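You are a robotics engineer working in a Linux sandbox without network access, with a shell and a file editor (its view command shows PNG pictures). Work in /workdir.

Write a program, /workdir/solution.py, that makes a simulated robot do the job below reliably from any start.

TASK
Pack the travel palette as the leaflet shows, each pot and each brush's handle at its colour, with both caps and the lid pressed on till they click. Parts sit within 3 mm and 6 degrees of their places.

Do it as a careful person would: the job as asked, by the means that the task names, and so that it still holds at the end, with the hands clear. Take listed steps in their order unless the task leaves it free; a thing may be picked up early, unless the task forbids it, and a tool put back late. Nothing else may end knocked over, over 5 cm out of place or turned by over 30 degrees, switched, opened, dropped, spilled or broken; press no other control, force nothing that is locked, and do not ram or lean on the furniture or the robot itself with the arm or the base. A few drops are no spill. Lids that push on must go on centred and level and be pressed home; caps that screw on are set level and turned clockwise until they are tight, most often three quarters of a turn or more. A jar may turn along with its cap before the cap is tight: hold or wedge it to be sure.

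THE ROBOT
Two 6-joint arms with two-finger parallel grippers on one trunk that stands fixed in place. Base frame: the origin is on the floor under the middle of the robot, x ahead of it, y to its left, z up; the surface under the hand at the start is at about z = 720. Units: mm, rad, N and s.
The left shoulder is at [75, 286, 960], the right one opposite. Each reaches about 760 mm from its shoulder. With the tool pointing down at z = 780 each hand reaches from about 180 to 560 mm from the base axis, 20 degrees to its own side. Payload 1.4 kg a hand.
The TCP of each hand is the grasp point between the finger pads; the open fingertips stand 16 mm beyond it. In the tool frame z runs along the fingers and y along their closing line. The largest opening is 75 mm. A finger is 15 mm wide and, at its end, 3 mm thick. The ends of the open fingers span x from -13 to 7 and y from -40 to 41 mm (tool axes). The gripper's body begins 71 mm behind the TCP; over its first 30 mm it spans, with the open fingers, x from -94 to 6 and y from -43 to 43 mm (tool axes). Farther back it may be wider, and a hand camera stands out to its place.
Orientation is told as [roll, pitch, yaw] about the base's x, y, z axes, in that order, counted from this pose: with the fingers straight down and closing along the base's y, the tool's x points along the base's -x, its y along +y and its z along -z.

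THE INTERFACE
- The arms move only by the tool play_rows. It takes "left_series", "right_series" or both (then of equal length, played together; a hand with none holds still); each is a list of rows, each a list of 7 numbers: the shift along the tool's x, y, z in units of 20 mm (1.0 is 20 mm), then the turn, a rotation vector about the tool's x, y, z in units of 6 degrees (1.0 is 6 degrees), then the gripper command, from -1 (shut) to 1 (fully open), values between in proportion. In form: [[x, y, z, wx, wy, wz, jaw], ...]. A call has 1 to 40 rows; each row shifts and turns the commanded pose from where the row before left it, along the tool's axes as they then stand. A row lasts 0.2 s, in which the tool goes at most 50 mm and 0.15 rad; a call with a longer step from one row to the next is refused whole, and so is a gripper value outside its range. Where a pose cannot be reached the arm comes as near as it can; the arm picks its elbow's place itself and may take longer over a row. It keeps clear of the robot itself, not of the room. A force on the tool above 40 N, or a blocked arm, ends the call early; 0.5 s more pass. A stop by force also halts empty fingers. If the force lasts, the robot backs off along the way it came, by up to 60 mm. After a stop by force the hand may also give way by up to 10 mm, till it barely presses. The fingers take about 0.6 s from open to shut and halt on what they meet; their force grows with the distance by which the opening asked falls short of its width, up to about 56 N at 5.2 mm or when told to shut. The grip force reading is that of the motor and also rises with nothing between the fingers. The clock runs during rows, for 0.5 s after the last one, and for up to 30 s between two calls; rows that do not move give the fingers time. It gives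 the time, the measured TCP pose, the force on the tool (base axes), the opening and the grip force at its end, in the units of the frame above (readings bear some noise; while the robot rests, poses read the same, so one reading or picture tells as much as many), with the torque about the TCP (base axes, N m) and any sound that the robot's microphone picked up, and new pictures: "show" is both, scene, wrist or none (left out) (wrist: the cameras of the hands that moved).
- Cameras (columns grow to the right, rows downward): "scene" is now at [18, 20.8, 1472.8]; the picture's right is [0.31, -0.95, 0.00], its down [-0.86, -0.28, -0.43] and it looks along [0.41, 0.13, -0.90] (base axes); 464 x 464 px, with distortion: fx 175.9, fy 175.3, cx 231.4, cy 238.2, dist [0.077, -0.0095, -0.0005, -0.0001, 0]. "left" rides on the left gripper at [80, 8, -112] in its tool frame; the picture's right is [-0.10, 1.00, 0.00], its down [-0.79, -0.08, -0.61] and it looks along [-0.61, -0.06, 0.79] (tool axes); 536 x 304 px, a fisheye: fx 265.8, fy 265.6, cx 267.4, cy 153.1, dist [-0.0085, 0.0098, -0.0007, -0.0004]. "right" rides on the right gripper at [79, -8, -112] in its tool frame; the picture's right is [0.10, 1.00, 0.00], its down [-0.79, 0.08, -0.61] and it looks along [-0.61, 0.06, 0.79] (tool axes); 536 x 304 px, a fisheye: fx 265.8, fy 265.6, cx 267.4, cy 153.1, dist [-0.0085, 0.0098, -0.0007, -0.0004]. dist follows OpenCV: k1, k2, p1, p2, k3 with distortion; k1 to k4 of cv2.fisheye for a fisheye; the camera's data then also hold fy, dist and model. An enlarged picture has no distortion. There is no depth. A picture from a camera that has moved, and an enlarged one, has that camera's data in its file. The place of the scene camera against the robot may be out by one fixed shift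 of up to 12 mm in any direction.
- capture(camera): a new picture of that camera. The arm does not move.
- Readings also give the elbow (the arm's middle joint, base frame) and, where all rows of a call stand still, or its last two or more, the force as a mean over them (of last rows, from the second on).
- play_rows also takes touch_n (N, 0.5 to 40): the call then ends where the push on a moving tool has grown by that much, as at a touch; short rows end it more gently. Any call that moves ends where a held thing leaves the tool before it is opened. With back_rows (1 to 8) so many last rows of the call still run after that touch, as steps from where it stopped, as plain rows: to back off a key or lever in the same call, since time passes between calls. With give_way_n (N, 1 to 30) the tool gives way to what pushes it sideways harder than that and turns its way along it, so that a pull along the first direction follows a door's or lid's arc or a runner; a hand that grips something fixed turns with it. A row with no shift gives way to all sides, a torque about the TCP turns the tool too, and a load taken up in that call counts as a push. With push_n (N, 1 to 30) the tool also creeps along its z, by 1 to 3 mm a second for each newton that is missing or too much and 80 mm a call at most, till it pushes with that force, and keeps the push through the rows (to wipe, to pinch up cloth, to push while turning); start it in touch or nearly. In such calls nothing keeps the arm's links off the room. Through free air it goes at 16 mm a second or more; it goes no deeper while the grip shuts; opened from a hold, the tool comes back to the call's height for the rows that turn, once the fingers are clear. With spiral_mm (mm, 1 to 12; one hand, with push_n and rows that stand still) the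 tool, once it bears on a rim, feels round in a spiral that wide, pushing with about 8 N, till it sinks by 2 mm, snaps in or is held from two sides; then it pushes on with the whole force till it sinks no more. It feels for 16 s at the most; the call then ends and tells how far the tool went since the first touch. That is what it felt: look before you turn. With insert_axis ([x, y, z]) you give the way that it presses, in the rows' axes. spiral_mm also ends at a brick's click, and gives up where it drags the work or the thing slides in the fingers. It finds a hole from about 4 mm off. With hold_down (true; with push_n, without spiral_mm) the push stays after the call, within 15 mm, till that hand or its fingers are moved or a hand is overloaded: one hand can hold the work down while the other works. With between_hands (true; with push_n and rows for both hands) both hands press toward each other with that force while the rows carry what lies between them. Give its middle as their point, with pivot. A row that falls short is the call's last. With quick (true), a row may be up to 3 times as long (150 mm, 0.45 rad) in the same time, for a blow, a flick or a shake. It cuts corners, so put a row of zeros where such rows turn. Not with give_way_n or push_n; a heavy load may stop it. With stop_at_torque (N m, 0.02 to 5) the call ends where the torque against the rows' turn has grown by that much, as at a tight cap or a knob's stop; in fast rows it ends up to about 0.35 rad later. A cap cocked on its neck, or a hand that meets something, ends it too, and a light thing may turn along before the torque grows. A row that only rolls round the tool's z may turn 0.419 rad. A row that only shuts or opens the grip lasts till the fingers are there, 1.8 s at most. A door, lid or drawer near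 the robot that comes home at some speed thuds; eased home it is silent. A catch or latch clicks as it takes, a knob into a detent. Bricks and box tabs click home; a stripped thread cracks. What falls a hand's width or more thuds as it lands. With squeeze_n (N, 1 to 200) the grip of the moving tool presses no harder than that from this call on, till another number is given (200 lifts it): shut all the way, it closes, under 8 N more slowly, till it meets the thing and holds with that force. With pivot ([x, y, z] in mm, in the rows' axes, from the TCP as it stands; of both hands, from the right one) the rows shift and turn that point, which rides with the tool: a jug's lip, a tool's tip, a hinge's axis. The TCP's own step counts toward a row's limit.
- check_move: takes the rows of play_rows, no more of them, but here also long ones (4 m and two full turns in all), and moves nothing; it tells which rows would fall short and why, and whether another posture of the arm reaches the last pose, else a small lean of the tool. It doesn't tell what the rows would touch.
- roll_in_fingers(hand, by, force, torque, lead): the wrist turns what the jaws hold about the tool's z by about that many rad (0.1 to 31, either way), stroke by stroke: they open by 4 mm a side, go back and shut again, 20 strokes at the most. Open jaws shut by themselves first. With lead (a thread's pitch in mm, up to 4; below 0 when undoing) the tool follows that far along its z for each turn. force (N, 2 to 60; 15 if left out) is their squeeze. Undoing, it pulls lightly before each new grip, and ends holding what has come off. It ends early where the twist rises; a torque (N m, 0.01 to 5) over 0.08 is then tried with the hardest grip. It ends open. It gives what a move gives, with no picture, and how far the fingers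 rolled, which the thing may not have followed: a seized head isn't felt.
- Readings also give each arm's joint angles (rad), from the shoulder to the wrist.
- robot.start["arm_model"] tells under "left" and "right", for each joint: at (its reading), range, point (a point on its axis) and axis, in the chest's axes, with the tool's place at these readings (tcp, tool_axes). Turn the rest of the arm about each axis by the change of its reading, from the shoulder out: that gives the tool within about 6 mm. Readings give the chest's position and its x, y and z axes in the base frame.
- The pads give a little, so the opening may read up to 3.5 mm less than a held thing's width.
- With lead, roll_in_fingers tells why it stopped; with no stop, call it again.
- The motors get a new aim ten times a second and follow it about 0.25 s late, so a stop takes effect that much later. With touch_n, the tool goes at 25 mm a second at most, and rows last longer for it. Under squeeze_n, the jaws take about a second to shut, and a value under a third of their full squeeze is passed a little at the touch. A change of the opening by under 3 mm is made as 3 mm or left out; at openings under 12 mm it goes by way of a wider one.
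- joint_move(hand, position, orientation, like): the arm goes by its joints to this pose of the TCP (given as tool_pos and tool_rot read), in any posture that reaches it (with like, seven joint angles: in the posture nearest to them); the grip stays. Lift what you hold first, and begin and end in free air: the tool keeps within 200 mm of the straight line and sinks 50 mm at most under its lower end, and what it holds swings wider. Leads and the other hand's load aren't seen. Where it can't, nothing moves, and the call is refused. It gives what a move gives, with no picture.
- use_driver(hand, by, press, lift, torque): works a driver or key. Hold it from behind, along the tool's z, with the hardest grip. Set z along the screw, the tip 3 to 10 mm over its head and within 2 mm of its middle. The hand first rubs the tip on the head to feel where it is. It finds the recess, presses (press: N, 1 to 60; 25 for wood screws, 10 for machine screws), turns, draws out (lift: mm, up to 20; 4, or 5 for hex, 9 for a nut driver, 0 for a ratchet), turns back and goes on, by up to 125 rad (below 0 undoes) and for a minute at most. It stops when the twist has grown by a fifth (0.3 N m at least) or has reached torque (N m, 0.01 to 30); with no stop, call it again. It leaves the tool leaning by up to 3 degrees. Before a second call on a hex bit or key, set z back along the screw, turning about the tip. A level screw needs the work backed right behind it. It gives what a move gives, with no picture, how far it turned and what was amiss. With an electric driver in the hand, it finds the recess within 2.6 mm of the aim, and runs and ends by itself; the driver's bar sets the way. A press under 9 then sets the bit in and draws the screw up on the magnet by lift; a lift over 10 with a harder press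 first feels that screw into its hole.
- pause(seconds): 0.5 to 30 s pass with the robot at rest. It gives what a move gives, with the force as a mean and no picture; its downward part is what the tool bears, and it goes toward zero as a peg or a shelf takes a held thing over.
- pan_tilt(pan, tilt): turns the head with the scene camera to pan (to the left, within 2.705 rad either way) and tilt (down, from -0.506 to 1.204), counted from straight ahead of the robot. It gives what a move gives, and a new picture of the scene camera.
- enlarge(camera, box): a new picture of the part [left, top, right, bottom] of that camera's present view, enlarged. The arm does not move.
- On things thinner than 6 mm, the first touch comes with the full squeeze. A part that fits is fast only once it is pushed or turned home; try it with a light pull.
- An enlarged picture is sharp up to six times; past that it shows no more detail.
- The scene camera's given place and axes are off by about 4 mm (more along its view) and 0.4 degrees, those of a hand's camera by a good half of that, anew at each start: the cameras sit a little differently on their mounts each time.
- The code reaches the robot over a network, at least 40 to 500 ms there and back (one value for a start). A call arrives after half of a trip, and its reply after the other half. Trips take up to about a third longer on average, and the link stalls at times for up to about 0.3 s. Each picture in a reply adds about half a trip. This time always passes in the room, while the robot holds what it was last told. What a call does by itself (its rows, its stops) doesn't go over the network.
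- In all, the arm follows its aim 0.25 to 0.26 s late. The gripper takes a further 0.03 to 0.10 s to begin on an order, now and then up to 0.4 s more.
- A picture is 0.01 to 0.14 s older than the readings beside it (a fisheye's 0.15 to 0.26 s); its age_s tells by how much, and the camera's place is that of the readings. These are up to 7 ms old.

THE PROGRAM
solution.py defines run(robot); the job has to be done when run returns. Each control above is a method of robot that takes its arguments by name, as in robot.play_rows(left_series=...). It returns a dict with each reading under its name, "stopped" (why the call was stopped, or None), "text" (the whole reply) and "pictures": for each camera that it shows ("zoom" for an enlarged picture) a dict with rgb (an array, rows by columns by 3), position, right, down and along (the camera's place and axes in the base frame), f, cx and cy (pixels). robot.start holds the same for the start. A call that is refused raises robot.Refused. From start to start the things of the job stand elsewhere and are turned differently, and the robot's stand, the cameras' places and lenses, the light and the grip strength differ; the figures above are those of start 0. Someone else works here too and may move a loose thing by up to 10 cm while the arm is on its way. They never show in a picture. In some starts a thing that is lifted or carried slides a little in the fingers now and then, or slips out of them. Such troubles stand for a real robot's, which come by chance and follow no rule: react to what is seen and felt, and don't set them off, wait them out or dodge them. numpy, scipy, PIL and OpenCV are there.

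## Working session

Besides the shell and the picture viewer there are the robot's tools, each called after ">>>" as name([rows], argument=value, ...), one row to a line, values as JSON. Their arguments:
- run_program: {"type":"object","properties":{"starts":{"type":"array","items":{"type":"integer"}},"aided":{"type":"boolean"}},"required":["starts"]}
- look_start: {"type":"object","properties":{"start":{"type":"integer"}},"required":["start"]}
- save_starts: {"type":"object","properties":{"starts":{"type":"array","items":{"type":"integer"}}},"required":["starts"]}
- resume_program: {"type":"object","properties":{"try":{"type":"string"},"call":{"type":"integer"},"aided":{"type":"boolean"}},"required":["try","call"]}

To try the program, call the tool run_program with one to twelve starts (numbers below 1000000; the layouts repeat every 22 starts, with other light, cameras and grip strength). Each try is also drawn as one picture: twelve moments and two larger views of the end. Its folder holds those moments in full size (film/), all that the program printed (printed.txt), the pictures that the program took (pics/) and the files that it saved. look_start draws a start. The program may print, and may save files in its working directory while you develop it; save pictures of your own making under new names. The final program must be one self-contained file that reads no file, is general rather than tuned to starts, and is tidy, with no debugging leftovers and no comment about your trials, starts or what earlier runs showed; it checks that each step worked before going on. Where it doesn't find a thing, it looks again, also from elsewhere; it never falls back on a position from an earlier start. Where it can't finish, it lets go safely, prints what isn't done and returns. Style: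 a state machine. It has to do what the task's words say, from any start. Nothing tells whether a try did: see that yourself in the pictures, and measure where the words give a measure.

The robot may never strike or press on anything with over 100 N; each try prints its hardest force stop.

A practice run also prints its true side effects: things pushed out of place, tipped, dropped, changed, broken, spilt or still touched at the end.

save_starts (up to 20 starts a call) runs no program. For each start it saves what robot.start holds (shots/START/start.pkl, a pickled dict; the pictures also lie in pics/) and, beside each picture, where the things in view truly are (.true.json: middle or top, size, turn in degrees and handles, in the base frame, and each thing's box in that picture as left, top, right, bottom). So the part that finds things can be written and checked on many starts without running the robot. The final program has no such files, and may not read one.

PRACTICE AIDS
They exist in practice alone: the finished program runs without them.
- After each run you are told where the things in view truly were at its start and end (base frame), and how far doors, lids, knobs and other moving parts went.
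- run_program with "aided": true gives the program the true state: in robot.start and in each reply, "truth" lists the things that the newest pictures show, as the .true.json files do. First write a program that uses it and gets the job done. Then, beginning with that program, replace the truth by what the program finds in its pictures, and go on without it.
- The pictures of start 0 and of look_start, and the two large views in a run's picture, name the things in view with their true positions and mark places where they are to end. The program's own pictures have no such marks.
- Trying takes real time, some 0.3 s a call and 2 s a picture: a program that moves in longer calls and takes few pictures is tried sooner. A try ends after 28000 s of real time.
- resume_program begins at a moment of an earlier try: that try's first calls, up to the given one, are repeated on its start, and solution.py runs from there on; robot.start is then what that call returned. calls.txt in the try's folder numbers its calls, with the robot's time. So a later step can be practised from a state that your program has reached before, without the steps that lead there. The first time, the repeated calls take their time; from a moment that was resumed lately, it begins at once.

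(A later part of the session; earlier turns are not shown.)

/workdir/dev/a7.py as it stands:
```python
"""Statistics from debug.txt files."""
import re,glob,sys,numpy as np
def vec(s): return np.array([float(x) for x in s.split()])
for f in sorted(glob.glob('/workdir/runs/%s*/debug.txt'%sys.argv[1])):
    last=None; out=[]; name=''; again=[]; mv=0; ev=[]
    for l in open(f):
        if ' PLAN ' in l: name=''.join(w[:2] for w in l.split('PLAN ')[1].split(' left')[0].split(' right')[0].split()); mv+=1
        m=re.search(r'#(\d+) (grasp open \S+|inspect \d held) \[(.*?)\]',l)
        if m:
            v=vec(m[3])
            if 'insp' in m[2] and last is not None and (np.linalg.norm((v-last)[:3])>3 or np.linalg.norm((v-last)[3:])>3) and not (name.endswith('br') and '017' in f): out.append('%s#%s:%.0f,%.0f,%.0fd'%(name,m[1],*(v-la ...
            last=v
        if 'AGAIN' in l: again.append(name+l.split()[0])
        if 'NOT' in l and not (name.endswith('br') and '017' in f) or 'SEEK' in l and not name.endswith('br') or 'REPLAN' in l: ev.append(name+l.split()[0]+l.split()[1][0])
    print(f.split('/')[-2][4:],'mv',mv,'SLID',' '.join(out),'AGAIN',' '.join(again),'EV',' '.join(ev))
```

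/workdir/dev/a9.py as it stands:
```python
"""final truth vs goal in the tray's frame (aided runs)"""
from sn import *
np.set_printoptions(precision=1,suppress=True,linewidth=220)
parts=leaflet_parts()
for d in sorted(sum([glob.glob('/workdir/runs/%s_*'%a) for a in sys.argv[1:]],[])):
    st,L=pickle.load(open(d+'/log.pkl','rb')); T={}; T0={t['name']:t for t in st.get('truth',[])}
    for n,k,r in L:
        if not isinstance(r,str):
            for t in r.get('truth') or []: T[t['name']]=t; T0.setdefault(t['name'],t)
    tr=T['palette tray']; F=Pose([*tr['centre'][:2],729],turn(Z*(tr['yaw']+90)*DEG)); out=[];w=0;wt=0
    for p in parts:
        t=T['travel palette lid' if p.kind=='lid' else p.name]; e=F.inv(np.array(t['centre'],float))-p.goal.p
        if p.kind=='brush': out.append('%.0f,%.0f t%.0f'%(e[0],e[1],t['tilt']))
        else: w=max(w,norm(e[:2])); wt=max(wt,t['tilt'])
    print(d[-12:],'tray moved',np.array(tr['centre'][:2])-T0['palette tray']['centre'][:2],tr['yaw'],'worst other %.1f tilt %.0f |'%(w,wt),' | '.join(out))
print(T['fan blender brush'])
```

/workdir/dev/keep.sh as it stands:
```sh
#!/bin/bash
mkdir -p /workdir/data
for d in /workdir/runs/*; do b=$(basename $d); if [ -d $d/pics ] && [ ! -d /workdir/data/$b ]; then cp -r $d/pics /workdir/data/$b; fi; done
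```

>>> run_program(starts=[660,661,662,663,664,665,666,667,668,669,670,671], aided=true)

```text
start 660: the program ran to its end; ended at 995 s after 693 calls; force stops 0; side effects: none; picture: runs/024_start660/film.png
truly, at the start (base frame, mm): cobalt blue pot middle [410.0, -177.0, 745.0], turned -118.0 degrees; lamp black pot middle [595.0, -232.0, 747.0], turned -90.0 degrees; sap green pot middle [465.0, -232.0, 747.0], turned -90.0 degrees; cadmium red pot middle [530.0, -165.0, 747.0], turned -90.0 degrees; titanium white pot middle [400.0, -232.0, 745.0], turned -90.0 degrees; burnt sienna pot middle [465.0, -165.0, 747.0], turned -90.0 degrees; raw sienna pot middle [673.0, -202.0, 738.0], turned -172.0 degrees; lemon yellow pot middle [540.0, -239.0, 747.0], turned -73.0 degrees; short flat brush middle [458.0, -66.0, 749.0], turned -90.0 degrees; fan blender brush middle [457.0, -19.0, 749.0], turned -90.0 degrees; sable brush middle [458.0, -111.0, 749.0], turned -90.0 degrees; blue pot cap middle [292.0, -166.0, 732.0], turned 1.0 degrees; white pot cap middle [307.0, -237.0, 735.0], turned 139.0 degrees; travel palette lid middle [465.0, 495.0, 753.0], turned 0.0 degrees; palette tray middle [465.0, 180.0, 742.0], turned -90.0 degrees; palette board middle [465.0, 180.0, 735.0], turned -90.0 degrees
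truly, at the end (base frame, mm): cobalt blue pot middle [540.0, 303.0, 749.0], turned -69.0 degrees; lamp black pot middle [539.0, 248.0, 751.0], turned -17.0 degrees; sap green pot middle [541.0, 194.0, 751.0], turned -42.0 degrees; cadmium red pot middle [539.0, 141.0, 751.0], turned 6.0 degrees; titanium white pot middle [389.0, 303.0, 749.0], turned 18.0 degrees; burnt sienna pot middle [390.0, 250.0, 751.0], turned 7.0 degrees; raw sienna pot middle [391.0, 196.0, 751.0], turned -137.0 degrees; lemon yellow pot middle [391.0, 141.0, 751.0], turned -25.0 degrees; short flat brush middle [466.0, 94.0, 748.0], turned -90.0 degrees; fan blender brush middle [466.0, 69.0, 748.0], turned -90.0 degrees; sable brush middle [464.0, 42.0, 748.0], turned -90.0 degrees; blue pot cap middle [540.0, 303.0, 764.0], turned 102.0 degrees; white pot cap middle [389.0, 303.0, 764.0], turned 169.0 degrees; travel palette lid middle [465.0, 180.0, 771.0], turned -90.0 degrees
Trouble in approach: the lid isn't where it was
END calls 693 time 995 cpu 94 packed 14

start 661: the program ran to its end; ended at 909 s after 553 calls; force stops 0; side effects: none; picture: runs/024_start661/film.png
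truly, at the start (base frame, mm): cobalt blue pot middle [350.0, -265.0, 745.0], turned -90.0 degrees; lamp black pot middle [545.0, -332.0, 747.0], turned -90.0 degrees; sap green pot middle [415.0, -332.0, 747.0], turned -90.0 degrees; cadmium red pot middle [480.0, -265.0, 747.0], turned -90.0 degrees; titanium white pot middle [350.0, -332.0, 745.0], turned -90.0 degrees; burnt sienna pot middle [415.0, -265.0, 747.0], turned -90.0 degrees; raw sienna pot middle [569.0, -278.0, 747.0], turned -172.0 degrees; lemon yellow pot middle [480.0, -332.0, 747.0], turned -90.0 degrees; short flat brush middle [408.0, -166.0, 749.0], turned -90.0 degrees; fan blender brush middle [407.0, -119.0, 749.0], turned -90.0 degrees; sable brush middle [408.0, -211.0, 749.0], turned -90.0 degrees; blue pot cap middle [285.0, -265.0, 735.0], turned -90.0 degrees; white pot cap middle [241.0, -346.0, 732.0], turned -152.0 degrees; travel palette lid middle [389.0, 436.0, 752.0], turned -4.0 degrees; palette tray middle [415.0, 80.0, 742.0], turned -90.0 degrees; palette board middle [415.0, 80.0, 735.0], turned -90.0 degrees
truly, at the end (base frame, mm): cobalt blue pot middle [489.0, 202.0, 749.0], turned -6.0 degrees; lamp black pot middle [490.0, 148.0, 751.0], turned -114.0 degrees; sap green pot middle [490.0, 95.0, 751.0], turned -54.0 degrees; cadmium red pot middle [490.0, 41.0, 751.0], turned -54.0 degrees; titanium white pot middle [340.0, 203.0, 749.0], turned -30.0 degrees; burnt sienna pot middle [340.0, 148.0, 751.0], turned -54.0 degrees; raw sienna pot middle [340.0, 95.0, 751.0], turned -137.0 degrees; lemon yellow pot middle [340.0, 41.0, 751.0], turned -42.0 degrees; short flat brush middle [414.0, -6.0, 748.0], turned -90.0 degrees; fan blender brush middle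 [416.0, -32.0, 748.0], turned -90.0 degrees; sable brush middle [415.0, -57.0, 748.0], turned -90.0 degrees; blue pot cap middle [489.0, 202.0, 764.0], turned 42.0 degrees; white pot cap middle [340.0, 203.0, 764.0], turned 98.0 degrees; travel palette lid middle [415.0, 80.0, 771.0], turned -90.0 degrees; folded blue t-shirt middle [434.0, -564.0, 749.0], turned -89.0 degrees
END calls 553 time 909 cpu 80 packed 14

start 662: the program ran to its end; ended at 851 s after 596 calls; force stops 0; side effects: none; picture: runs/024_start662/film.png
truly, at the start (base frame, mm): cobalt blue pot middle [350.0, -215.0, 745.0], turned -90.0 degrees; lamp black pot middle [566.0, -297.0, 747.0], turned -17.0 degrees; sap green pot middle [404.0, -294.0, 747.0], turned -44.0 degrees; cadmium red pot middle [480.0, -215.0, 747.0], turned -90.0 degrees; titanium white pot middle [326.0, -294.0, 745.0], turned -57.0 degrees; burnt sienna pot middle [415.0, -215.0, 747.0], turned -90.0 degrees; raw sienna pot middle [545.0, -215.0, 747.0], turned -90.0 degrees; lemon yellow pot middle [480.0, -282.0, 747.0], turned -90.0 degrees; short flat brush middle [408.0, -116.0, 749.0], turned -90.0 degrees; fan blender brush middle [407.0, -69.0, 749.0], turned -90.0 degrees; sable brush middle [408.0, -161.0, 749.0], turned -90.0 degrees; blue pot cap middle [294.0, -222.0, 735.0], turned 16.0 degrees; white pot cap middle [245.0, -293.0, 733.0], turned 123.0 degrees; travel palette lid middle [415.0, 445.0, 753.0], turned 0.0 degrees; palette tray middle [415.0, 130.0, 742.0], turned -90.0 degrees; palette board middle [415.0, 130.0, 735.0], turned -90.0 degrees
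truly, at the end (base frame, mm): cobalt blue pot middle [490.0, 253.0, 749.0], turned -67.0 degrees; lamp black pot middle [491.0, 198.0, 751.0], turned -172.0 degrees; sap green pot middle [491.0, 145.0, 751.0], turned 52.0 degrees; cadmium red pot middle [491.0, 91.0, 751.0], turned -66.0 degrees; titanium white pot middle [341.0, 253.0, 749.0], turned 40.0 degrees; burnt sienna pot middle [341.0, 199.0, 751.0], turned -42.0 degrees; raw sienna pot middle [341.0, 144.0, 751.0], turned -66.0 degrees; lemon yellow pot middle [341.0, 90.0, 751.0], turned -42.0 degrees; short flat brush middle [415.0, 45.0, 748.0], turned -90.0 degrees; fan blender brush middle [414.0, 19.0, 748.0], turned -90.0 degrees; sable brush middle [414.0, -8.0, 748.0], turned -90.0 degrees; blue pot cap middle [490.0, 253.0, 764.0], turned 111.0 degrees; white pot cap middle [341.0, 253.0, 764.0], turned -147.0 degrees; travel palette lid middle [415.0, 130.0, 771.0], turned -90.0 degrees
END calls 596 time 851 cpu 84 packed 14

start 663: the program ran to its end; ended at 1061 s after 747 calls; force stops 0; side effects: none; picture: runs/024_start663/film.png
truly, at the start (base frame, mm): cobalt blue pot middle [400.0, -215.0, 745.0], turned -90.0 degrees; lamp black pot middle [595.0, -282.0, 747.0], turned -90.0 degrees; sap green pot middle [465.0, -282.0, 747.0], turned -90.0 degrees; cadmium red pot middle [530.0, -215.0, 747.0], turned -90.0 degrees; titanium white pot middle [388.0, -299.0, 745.0], turned 87.0 degrees; burnt sienna pot middle [465.0, -215.0, 747.0], turned -90.0 degrees; raw sienna pot middle [596.0, -194.0, 747.0], turned -86.0 degrees; lemon yellow pot middle [530.0, -282.0, 747.0], turned -90.0 degrees; short flat brush middle [458.0, -116.0, 749.0],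 turned -90.0 degrees; fan blender brush middle [457.0, -69.0, 749.0], turned -90.0 degrees; sable brush middle [458.0, -161.0, 749.0], turned -90.0 degrees; blue pot cap middle [293.0, -216.0, 732.0], turned 19.0 degrees; white pot cap middle [335.0, -282.0, 735.0], turned -90.0 degrees; travel palette lid middle [465.0, 445.0, 753.0], turned 0.0 degrees; palette tray middle [465.0, 130.0, 742.0], turned -90.0 degrees; palette board middle [465.0, 130.0, 735.0], turned -90.0 degrees
truly, at the end (base frame, mm): cobalt blue pot middle [540.0, 253.0, 749.0], turned -18.0 degrees; lamp black pot middle [540.0, 198.0, 751.0], turned -42.0 degrees; sap green pot middle [540.0, 145.0, 751.0], turned 42.0 degrees; cadmium red pot middle [540.0, 92.0, 751.0], turned 7.0 degrees; titanium white pot middle [390.0, 253.0, 749.0], turned -103.0 degrees; burnt sienna pot middle [389.0, 198.0, 751.0], turned -5.0 degrees; raw sienna pot middle [390.0, 146.0, 751.0], turned -53.0 degrees; lemon yellow pot middle [391.0, 91.0, 751.0], turned -42.0 degrees; short flat brush middle [465.0, 44.0, 748.0], turned -90.0 degrees; fan blender brush middle [465.0, 18.0, 748.0], turned -90.0 degrees; sable brush middle [466.0, -7.0, 748.0], turned -90.0 degrees; blue pot cap middle [540.0, 253.0, 764.0], turned 113.0 degrees; white pot cap middle [390.0, 253.0, 764.0], turned -53.0 degrees; travel palette lid middle [465.0, 130.0, 771.0], turned -90.0 degrees
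END calls 747 time 1061 cpu 113 packed 14

start 664: the program ran to its end; ended at 1147 s after 773 calls; force stops 0; side effects: none; picture: runs/024_start664/film.png
truly, at the start (base frame, mm): cobalt blue pot middle [450.0, -115.0, 745.0], turned -90.0 degrees; lamp black pot middle [645.0, -182.0, 747.0], turned -90.0 degrees; sap green pot middle [515.0, -182.0, 747.0], turned -90.0 degrees; cadmium red pot middle [580.0, -115.0, 747.0], turned -90.0 degrees; titanium white pot middle [467.0, -196.0, 745.0], turned 86.0 degrees; burnt sienna pot middle [515.0, -115.0, 747.0], turned -90.0 degrees; raw sienna pot middle [714.0, -85.0, 738.0], turned -163.0 degrees; lemon yellow pot middle [580.0, -182.0, 747.0], turned -90.0 degrees; short flat brush middle [508.0, -16.0, 749.0], turned -90.0 degrees; fan blender brush middle [507.0, 31.0, 749.0], turned -90.0 degrees; sable brush middle [508.0, -61.0, 749.0], turned -90.0 degrees; blue pot cap middle [366.0, -99.0, 735.0], turned 30.0 degrees; white pot cap middle [355.0, -205.0, 732.0], turned -13.0 degrees; travel palette lid middle [515.0, 545.0, 753.0], turned 0.0 degrees; folded blue t-shirt middle [534.0, -414.0, 749.0], turned -89.0 degrees; folded blue t-shirt middle [551.0, -409.0, 729.0], turned -91.0 degrees
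truly, at the end (base frame, mm): cobalt blue pot middle [589.0, 353.0, 749.0], turned -78.0 degrees; lamp black pot middle [591.0, 298.0, 751.0], turned -54.0 degrees; sap green pot middle [591.0, 245.0, 751.0], turned 7.0 degrees; cadmium red pot middle [591.0, 190.0, 751.0], turned -19.0 degrees; titanium white pot middle [441.0, 353.0, 749.0], turned -129.0 degrees; burnt sienna pot middle [440.0, 299.0, 751.0], turned -6.0 degrees; raw sienna pot middle [439.0, 245.0, 751.0], turned -140.0 degrees; lemon yellow pot middle [440.0, 190.0, 751.0], turned 55.0 degrees; short flat brush middle [515.0, 144.0, 748.0], turned -90.0 degrees; fan blender brush middle [515.0, 119.0, 748.0], turned -90.0 degrees; sable brush middle [515.0, 93.0, 748.0], turned -90.0 degrees; blue pot cap middle [589.0, 353.0, 764.0], turned 78.0 degrees; white pot cap middle [441.0, 353.0, 764.0], turned 97.0 degrees; travel palette lid middle [515.0, 230.0, 771.0], turned -90.0 degrees
END calls 773 time 1147 cpu 107 packed 14

start 665: the program ran to its end; ended at 864 s after 580 calls; force stops 0; side effects: none; picture: runs/024_start665/film.png
truly, at the start (base frame, mm): cobalt blue pot middle [347.0, -278.0, 745.0], turned 93.0 degrees; lamp black pot middle [626.0, -354.0, 737.0], turned 84.0 degrees; sap green pot middle [415.0, -332.0, 747.0], turned -90.0 degrees; cadmium red pot middle [480.0, -265.0, 747.0], turned -90.0 degrees; titanium white pot middle [350.0, -332.0, 745.0], turned -90.0 degrees; burnt sienna pot middle [415.0, -265.0, 747.0], turned -90.0 degrees; raw sienna pot middle [617.0, -264.0, 738.0], turned -120.0 degrees; lemon yellow pot middle [480.0, -332.0, 747.0], turned -90.0 degrees; short flat brush middle [408.0, -166.0, 749.0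], turned -90.0 degrees; fan blender brush middle [407.0, -119.0, 749.0], turned -90.0 degrees; sable brush middle [408.0, -211.0, 749.0], turned -90.0 degrees; blue pot cap middle [266.0, -242.0, 735.0], turned 147.0 degrees; white pot cap middle [285.0, -332.0, 735.0], turned -90.0 degrees; travel palette lid middle [415.0, 395.0, 753.0], turned 0.0 degrees; palette tray middle [415.0, 80.0, 742.0], turned -90.0 degrees; palette board middle [415.0, 80.0, 735.0], turned -90.0 degrees
truly, at the end (base frame, mm): cobalt blue pot middle [490.0, 204.0, 749.0], turned 93.0 degrees; lamp black pot middle [490.0, 150.0, 751.0], turned 152.0 degrees; sap green pot middle [491.0, 96.0, 751.0], turned -54.0 degrees; cadmium red pot middle [491.0, 41.0, 751.0], turned -54.0 degrees; titanium white pot middle [341.0, 204.0, 749.0], turned -29.0 degrees; burnt sienna pot middle [341.0, 149.0, 751.0], turned -42.0 degrees; raw sienna pot middle [342.0, 96.0, 751.0], turned -120.0 degrees; lemon yellow pot middle [341.0, 42.0, 751.0], turned -40.0 degrees; short flat brush middle [416.0, -5.0, 748.0], turned -90.0 degrees; fan blender brush middle [417.0, -30.0, 748.0], turned -90.0 degrees; sable brush middle [417.0, -57.0, 748.0], turned -90.0 degrees; blue pot cap middle [490.0, 204.0, 764.0], turned -117.0 degrees; white pot cap middle [341.0, 204.0, 764.0], turned 91.0 degrees; travel palette lid middle [416.0, 81.0, 771.0], turned -90.0 degrees; folded blue t-shirt middle [434.0, -564.0, 749.0], turned -89.0 degrees
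END calls 580 time 863 cpu 95 packed 14

start 666: the program ran to its end; ended at 951 s after 676 calls; force stops 0; side effects: none; picture: runs/024_start666/film.png
truly, at the start (base frame, mm): cobalt blue pot middle [400.0, -115.0, 745.0], turned -90.0 degrees; lamp black pot middle [619.0, -190.0, 747.0], turned 147.0 degrees; sap green pot middle [465.0, -182.0, 747.0], turned -90.0 degrees; cadmium red pot middle [545.0, -128.0, 747.0], turned 2.0 degrees; titanium white pot middle [400.0, -182.0, 745.0], turned -90.0 degrees; burnt sienna pot middle [465.0, -115.0, 747.0], turned -90.0 degrees; raw sienna pot middle [671.0, -125.0, 737.0], turned 80.0 degrees; lemon yellow pot middle [530.0, -182.0, 747.0], turned -90.0 degrees; short flat brush middle [458.0, -16.0, 749.0], turned -90.0 degrees; fan blender brush middle [457.0, 31.0, 749.0], turned -90.0 degrees; sable brush middle [458.0, -61.0, 749.0], turned -90.0 degrees; blue pot cap middle [335.0, -115.0, 735.0], turned -90.0 degrees; white pot cap middle [335.0, -182.0, 735.0], turned -90.0 degrees; travel palette lid middle [465.0, 545.0, 753.0], turned 0.0 degrees; palette tray middle [465.0, 230.0, 742.0], turned -90.0 degrees; palette board middle [465.0, 230.0, 735.0], turned -90.0 degrees
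truly, at the end (base frame, mm): cobalt blue pot middle [541.0, 352.0, 749.0], turned -77.0 degrees; lamp black pot middle [539.0, 298.0, 751.0], turned -177.0 degrees; sap green pot middle [540.0, 244.0, 751.0], turned 7.0 degrees; cadmium red pot middle [539.0, 191.0, 751.0], turned 74.0 degrees; titanium white pot middle [391.0, 354.0, 749.0], turned 7.0 degrees; burnt sienna pot middle [391.0, 300.0, 751.0], turned -42.0 degrees; raw sienna pot middle [390.0, 246.0, 751.0], turned 59.0 degrees; lemon yellow pot middle [389.0, 192.0, 751.0], turned 42.0 degrees; short flat brush middle [466.0, 145.0, 748.0], turned -90.0 degrees; fan blender brush middle [465.0, 120.0, 748.0], turned -90.0 degrees; sable brush middle [465.0, 93.0, 748.0], turned -90.0 degrees; blue pot cap middle [541.0, 352.0, 764.0], turned -18.0 degrees; white pot cap middle [391.0, 354.0, 764.0], turned -138.0 degrees; travel palette lid middle [464.0, 231.0, 771.0], turned -90.0 degrees
END calls 676 time 951 cpu 101 packed 14

start 667: the program ran to its end; ended at 841 s after 561 calls; force stops 0; side effects: none; picture: runs/024_start667/film.png
truly, at the start (base frame, mm): cobalt blue pot middle [350.0, -65.0, 745.0], turned -90.0 degrees; lamp black pot middle [545.0, -132.0, 747.0], turned -90.0 degrees; sap green pot middle [415.0, -132.0, 747.0], turned -90.0 degrees; cadmium red pot middle [480.0, -65.0, 747.0], turned -90.0 degrees; titanium white pot middle [350.0, -132.0, 745.0], turned -90.0 degrees; burnt sienna pot middle [415.0, -65.0, 747.0], turned -90.0 degrees; raw sienna pot middle [560.0, -46.0, 747.0], turned -37.0 degrees; lemon yellow pot middle [480.0, -132.0, 747.0], turned -90.0 degrees; short flat brush middle [408.0, 34.0, 749.0], turned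 -90.0 degrees; fan blender brush middle [407.0, 81.0, 749.0], turned -90.0 degrees; sable brush middle [408.0, -11.0, 749.0], turned -90.0 degrees; blue pot cap middle [267.0, -30.0, 735.0], turned -136.0 degrees; white pot cap middle [263.0, -160.0, 733.0], turned -88.0 degrees; travel palette lid middle [415.0, 595.0, 753.0], turned 0.0 degrees; palette tray middle [415.0, 280.0, 742.0], turned -90.0 degrees; palette board middle [415.0, 280.0, 735.0], turned -90.0 degrees
truly, at the end (base frame, mm): cobalt blue pot middle [491.0, 403.0, 749.0], turned -77.0 degrees; lamp black pot middle [489.0, 349.0, 751.0], turned 102.0 degrees; sap green pot middle [491.0, 295.0, 751.0], turned -42.0 degrees; cadmium red pot middle [490.0, 242.0, 751.0], turned -18.0 degrees; titanium white pot middle [341.0, 403.0, 749.0], turned 30.0 degrees; burnt sienna pot middle [341.0, 349.0, 751.0], turned -42.0 degrees; raw sienna pot middle [341.0, 295.0, 751.0], turned 96.0 degrees; lemon yellow pot middle [340.0, 241.0, 751.0], turned 56.0 degrees; short flat brush middle [416.0, 195.0, 748.0], turned -90.0 degrees; fan blender brush middle [413.0, 170.0, 748.0], turned -90.0 degrees; sable brush middle [417.0, 143.0, 748.0], turned -90.0 degrees; blue pot cap middle [491.0, 403.0, 764.0], turned -64.0 degrees; white pot cap middle [341.0, 403.0, 764.0], turned -151.0 degrees; travel palette lid middle [415.0, 281.0, 771.0], turned -90.0 degrees
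END calls 561 time 840 cpu 79 packed 14

start 668: the program ran to its end; ended at 1025 s after 566 calls; force stops 0; side effects: none; picture: runs/024_start668/film.png
truly, at the start (base frame, mm): cobalt blue pot middle [400.0, -65.0, 745.0], turned -90.0 degrees; lamp black pot middle [595.0, -132.0, 747.0], turned -90.0 degrees; sap green pot middle [465.0, -132.0, 747.0], turned -90.0 degrees; cadmium red pot middle [530.0, -65.0, 747.0], turned -90.0 degrees; titanium white pot middle [400.0, -132.0, 745.0], turned -90.0 degrees; burnt sienna pot middle [465.0, -65.0, 747.0], turned -90.0 degrees; raw sienna pot middle [622.0, -40.0, 747.0], turned -165.0 degrees; lemon yellow pot middle [530.0, -132.0, 747.0], turned -90.0 degrees; short flat brush middle [458.0, 34.0, 749.0], turned -90.0 degrees; fan blender brush middle [457.0, 81.0, 749.0], turned -90.0 degrees; sable brush middle [458.0, -11.0, 749.0], turned -90.0 degrees; blue pot cap middle [315.0, -67.0, 735.0], turned 119.0 degrees; white pot cap middle [349.0, -143.0, 735.0], turned -9.0 degrees; travel palette lid middle [465.0, 595.0, 753.0], turned 0.0 degrees; palette tray middle [465.0, 280.0, 742.0], turned -90.0 degrees; palette board middle [465.0, 280.0, 735.0], turned -90.0 degrees
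truly, at the end (base frame, mm): cobalt blue pot middle [541.0, 402.0, 749.0], turned -30.0 degrees; lamp black pot middle [541.0, 348.0, 751.0], turned -18.0 degrees; sap green pot middle [539.0, 294.0, 751.0], turned -6.0 degrees; cadmium red pot middle [541.0, 241.0, 751.0], turned -18.0 degrees; titanium white pot middle [391.0, 401.0, 749.0], turned -79.0 degrees; burnt sienna pot middle [391.0, 348.0, 751.0], turned -55.0 degrees; raw sienna pot middle [390.0, 294.0, 751.0], turned -80.0 degrees; lemon yellow pot middle [390.0, 240.0, 751.0], turned 42.0 degrees; short flat brush middle [467.0, 194.0, 748.0], turned -90.0 degrees; fan blender brush middle [466.0, 169.0, 748.0], turned -90.0 degrees; sable brush middle [466.0, 143.0, 748.0], turned -90.0 degrees; blue pot cap middle [541.0, 402.0, 764.0], turned -145.0 degrees; white pot cap middle [391.0, 401.0, 764.0], turned -52.0 degrees; travel palette lid middle [465.0, 280.0, 771.0], turned -90.0 degrees
END calls 566 time 1024 cpu 80 packed 14

start 669: the program ran to its end; ended at 816 s after 596 calls; force stops 0; side effects: none; picture: runs/024_start669/film.png
truly, at the start (base frame, mm): cobalt blue pot middle [350.0, -215.0, 745.0], turned -90.0 degrees; lamp black pot middle [565.0, -285.0, 747.0], turned -36.0 degrees; sap green pot middle [414.0, -295.0, 747.0], turned -52.0 degrees; cadmium red pot middle [540.0, -205.0, 747.0], turned -80.0 degrees; titanium white pot middle [350.0, -282.0, 745.0], turned -90.0 degrees; burnt sienna pot middle [464.0, -214.0, 747.0], turned -135.0 degrees; raw sienna pot middle [611.0, -214.0, 738.0], turned 77.0 degrees; lemon yellow pot middle [505.0, -289.0, 747.0], turned -74.0 degrees; short flat brush middle [408.0, -116.0, 749.0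], turned -90.0 degrees; fan blender brush middle [407.0, -69.0, 749.0], turned -90.0 degrees; sable brush middle [408.0, -161.0, 749.0], turned -90.0 degrees; blue pot cap middle [285.0, -215.0, 735.0], turned -90.0 degrees; white pot cap middle [285.0, -282.0, 735.0], turned -90.0 degrees; travel palette lid middle [415.0, 445.0, 753.0], turned 0.0 degrees; palette tray middle [415.0, 130.0, 742.0], turned -90.0 degrees; palette board middle [415.0, 130.0, 735.0], turned -90.0 degrees
truly, at the end (base frame, mm): cobalt blue pot middle [491.0, 252.0, 749.0], turned -67.0 degrees; lamp black pot middle [489.0, 199.0, 751.0], turned 95.0 degrees; sap green pot middle [489.0, 144.0, 751.0], turned -5.0 degrees; cadmium red pot middle [490.0, 91.0, 751.0], turned -56.0 degrees; titanium white pot middle [340.0, 252.0, 749.0], turned -90.0 degrees; burnt sienna pot middle [341.0, 199.0, 751.0], turned -86.0 degrees; raw sienna pot middle [340.0, 146.0, 751.0], turned 100.0 degrees; lemon yellow pot middle [339.0, 89.0, 751.0], turned -26.0 degrees; short flat brush middle [415.0, 44.0, 748.0], turned -90.0 degrees; fan blender brush middle [414.0, 19.0, 748.0], turned -90.0 degrees; sable brush middle [414.0, -8.0, 748.0], turned -90.0 degrees; blue pot cap middle [491.0, 252.0, 764.0], turned -30.0 degrees; white pot cap middle [340.0, 252.0, 764.0], turned 57.0 degrees; travel palette lid middle [415.0, 130.0, 771.0], turned -90.0 degrees
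END calls 596 time 816 cpu 87 packed 14

start 670: the program ran to its end; ended at 1486 s after 818 calls; force stops 0; side effects: none; picture: runs/024_start670/film.png
truly, at the start (base frame, mm): cobalt blue pot middle [424.0, -259.0, 745.0], turned 54.0 degrees; lamp black pot middle [645.0, -332.0, 747.0], turned -90.0 degrees; sap green pot middle [515.0, -332.0, 747.0], turned -90.0 degrees; cadmium red pot middle [579.0, -251.0, 747.0], turned 79.0 degrees; titanium white pot middle [462.0, -342.0, 745.0], turned -122.0 degrees; burnt sienna pot middle [515.0, -265.0, 747.0], turned -90.0 degrees; raw sienna pot middle [720.0, -243.0, 738.0], turned -87.0 degrees; lemon yellow pot middle [580.0, -332.0, 747.0], turned -90.0 degrees; short flat brush middle [508.0, -166.0, 749.0], turned -90.0 degrees; fan blender brush middle [507.0, -119.0, 749.0], turned -90.0 degrees; sable brush middle [508.0, -211.0, 749.0], turned -90.0 degrees; blue pot cap middle [358.0, -275.0, 735.0], turned -31.0 degrees; white pot cap middle [385.0, -332.0, 735.0], turned -90.0 degrees; travel palette lid middle [515.0, 395.0, 753.0], turned 0.0 degrees; palette tray middle [515.0, 80.0, 742.0], turned -90.0 degrees; palette board middle [515.0, 80.0, 735.0], turned -90.0 degrees
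truly, at the end (base frame, mm): cobalt blue pot middle [592.0, 202.0, 749.0], turned 42.0 degrees; lamp black pot middle [591.0, 148.0, 751.0], turned -55.0 degrees; sap green pot middle [591.0, 95.0, 751.0], turned -42.0 degrees; cadmium red pot middle [590.0, 42.0, 751.0], turned 54.0 degrees; titanium white pot middle [439.0, 202.0, 749.0], turned -124.0 degrees; burnt sienna pot middle [440.0, 148.0, 751.0], turned -68.0 degrees; raw sienna pot middle [441.0, 94.0, 751.0], turned -51.0 degrees; lemon yellow pot middle [441.0, 41.0, 751.0], turned -43.0 degrees; short flat brush middle [516.0, -5.0, 748.0], turned -90.0 degrees; fan blender brush middle [517.0, -32.0, 748.0], turned -90.0 degrees; sable brush middle [517.0, -57.0, 748.0], turned -90.0 degrees; blue pot cap middle [592.0, 202.0, 764.0], turned -31.0 degrees; white pot cap middle [439.0, 202.0, 764.0], turned -89.0 degrees; travel palette lid middle [515.0, 80.0, 771.0], turned -90.0 degrees
END calls 818 time 1485 cpu 107 packed 14

start 671: the program ran to its end; ended at 813 s after 561 calls; force stops 0; side effects: none; picture: runs/024_start671/film.png
truly, at the start (base frame, mm): cobalt blue pot middle [300.0, -115.0, 745.0], turned -90.0 degrees; lamp black pot middle [495.0, -182.0, 747.0], turned -90.0 degrees; sap green pot middle [348.0, -207.0, 747.0], turned 0.0 degrees; cadmium red pot middle [430.0, -115.0, 747.0], turned -90.0 degrees; titanium white pot middle [300.0, -182.0, 745.0], turned -90.0 degrees; burnt sienna pot middle [365.0, -115.0, 747.0], turned -90.0 degrees; raw sienna pot middle [518.0, -85.0, 747.0], turned 166.0 degrees; lemon yellow pot middle [401.0, -182.0, 747.0], turned -165.0 degrees; short flat brush middle [358.0, -16.0, 749.0], turned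 -90.0 degrees; fan blender brush middle [357.0, 31.0, 749.0], turned -90.0 degrees; sable brush middle [358.0, -61.0, 749.0], turned -90.0 degrees; blue pot cap middle [194.0, -121.0, 733.0], turned -93.0 degrees; white pot cap middle [235.0, -182.0, 735.0], turned -90.0 degrees; travel palette lid middle [365.0, 545.0, 753.0], turned 0.0 degrees; palette tray middle [365.0, 230.0, 742.0], turned -90.0 degrees; palette board middle [365.0, 230.0, 735.0], turned -90.0 degrees
truly, at the end (base frame, mm): cobalt blue pot middle [439.0, 354.0, 749.0], turned -18.0 degrees; lamp black pot middle [440.0, 300.0, 751.0], turned -6.0 degrees; sap green pot middle [441.0, 246.0, 751.0], turned 60.0 degrees; cadmium red pot middle [441.0, 192.0, 751.0], turned -7.0 degrees; titanium white pot middle [289.0, 354.0, 749.0], turned 44.0 degrees; burnt sienna pot middle [289.0, 299.0, 751.0], turned -102.0 degrees; raw sienna pot middle [290.0, 246.0, 751.0], turned -157.0 degrees; lemon yellow pot middle [290.0, 192.0, 751.0], turned -129.0 degrees; short flat brush middle [364.0, 146.0, 748.0], turned -90.0 degrees; fan blender brush middle [365.0, 120.0, 748.0], turned -90.0 degrees; sable brush middle [364.0, 94.0, 748.0], turned -90.0 degrees; blue pot cap middle [439.0, 354.0, 764.0], turned -45.0 degrees; white pot cap middle [289.0, 354.0, 764.0], turned -101.0 degrees; travel palette lid middle [365.0, 232.0, 771.0], turned -90.0 degrees; folded blue t-shirt middle [384.0, -414.0, 749.0], turned -89.0 degrees
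Trouble in approach: the cadmium red pot isn't where it was
END calls 561 time 812 cpu 95 packed 14
```

```bash
cd /workdir/dev; ./keep.sh; export OMP_NUM_THREADS=1; python a9.py 024; python a7.py 024
```

```text
024_start660 tray moved [0. 0.] -90.0 worst other 1.9 tilt 0 | 1,-0 t90 | 1,1 t90 | -1,-0 t90
024_start661 tray moved [0. 0.] -90.0 worst other 1.1 tilt 0 | -1,-0 t90 | 1,-0 t90 | 0,1 t90
024_start662 tray moved [0. 0.] -90.0 worst other 1.2 tilt 0 | 0,1 t90 | -1,1 t90 | -1,-0 t90
024_start663 tray moved [0. 0.] -90.0 worst other 1.7 tilt 0 | 0,-0 t90 | 0,-0 t90 | 1,1 t90
024_start664 tray moved [0. 0.] -90.0 worst other 1.2 tilt 0 | 0,-0 t90 | 0,1 t90 | 0,1 t90
024_start665 tray moved [1. 1.] -90.0 worst other 1.2 tilt 0 | 0,-0 t90 | 1,1 t90 | 1,-0 t90
024_start666 tray moved [-1.  1.] -90.0 worst other 2.5 tilt 0 | 2,-0 t90 | 1,1 t90 | 1,-0 t90
024_start667 tray moved [0. 1.] -90.0 worst other 1.1 tilt 0 | 1,-0 t90 | -2,1 t90 | 2,-0 t90
024_start668 tray moved [0. 0.] -90.0 worst other 1.9 tilt 0 | 2,-0 t90 | 1,1 t90 | 1,1 t90
024_start669 tray moved [0. 0.] -90.0 worst other 1.7 tilt 0 | 0,-0 t90 | -1,1 t90 | -1,-0 t90
024_start670 tray moved [0. 0.] -90.0 worst other 2.1 tilt 0 | 1,1 t90 | 2,-0 t90 | 2,1 t90
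024_start671 tray moved [0. 2.] -90.0 worst other 1.8 tilt 0 | -1,-0 t90 | 0,-0 t90 | -1,-0 t90
{'name': 'fan blender brush', 'centre': [365.0, 120.0, 748.0], 'size': [31.0, 11.0, 195.0], 'yaw': -90.0, 'tilt': 90, 'foot_top_z': [739.0, 756.0]}
start660 mv 25 SLID blpoca#508:0,-0,6d AGAIN rasipo#309 EV li#656S
start661 mv 20 SLID whpoca#343:-1,3,0d AGAIN busipo#286 EV 
start662 mv 21 SLID  AGAIN busipo#288 EV 
start663 mv 25 SLID rasipo#302:6,11,0d AGAIN blpoca#561 EV shflbr#626V
start664 mv 27 SLID carepo#30:-1,-3,0d AGAIN  EV shflbr#588V fablbr#643V fablbr#679V
start665 mv 22 SLID  AGAIN  EV 
start666 mv 26 SLID  AGAIN  EV shflbr#555V sabr#618V
start667 mv 20 SLID  AGAIN sagrpo#78 EV 
start668 mv 21 SLID li#544:0,6,0d AGAIN  EV shflbr#463V
start669 mv 21 SLID  AGAIN  EV 
start670 mv 28 SLID carepo#28:5,5,0d AGAIN coblpo#232 EV shflbr#612V fablbr#678V fablbr#712V
start671 mv 19 SLID lablpo#169:-4,6,14d blpoca#386:-2,3,0d AGAIN leyepo#239 EV 
```

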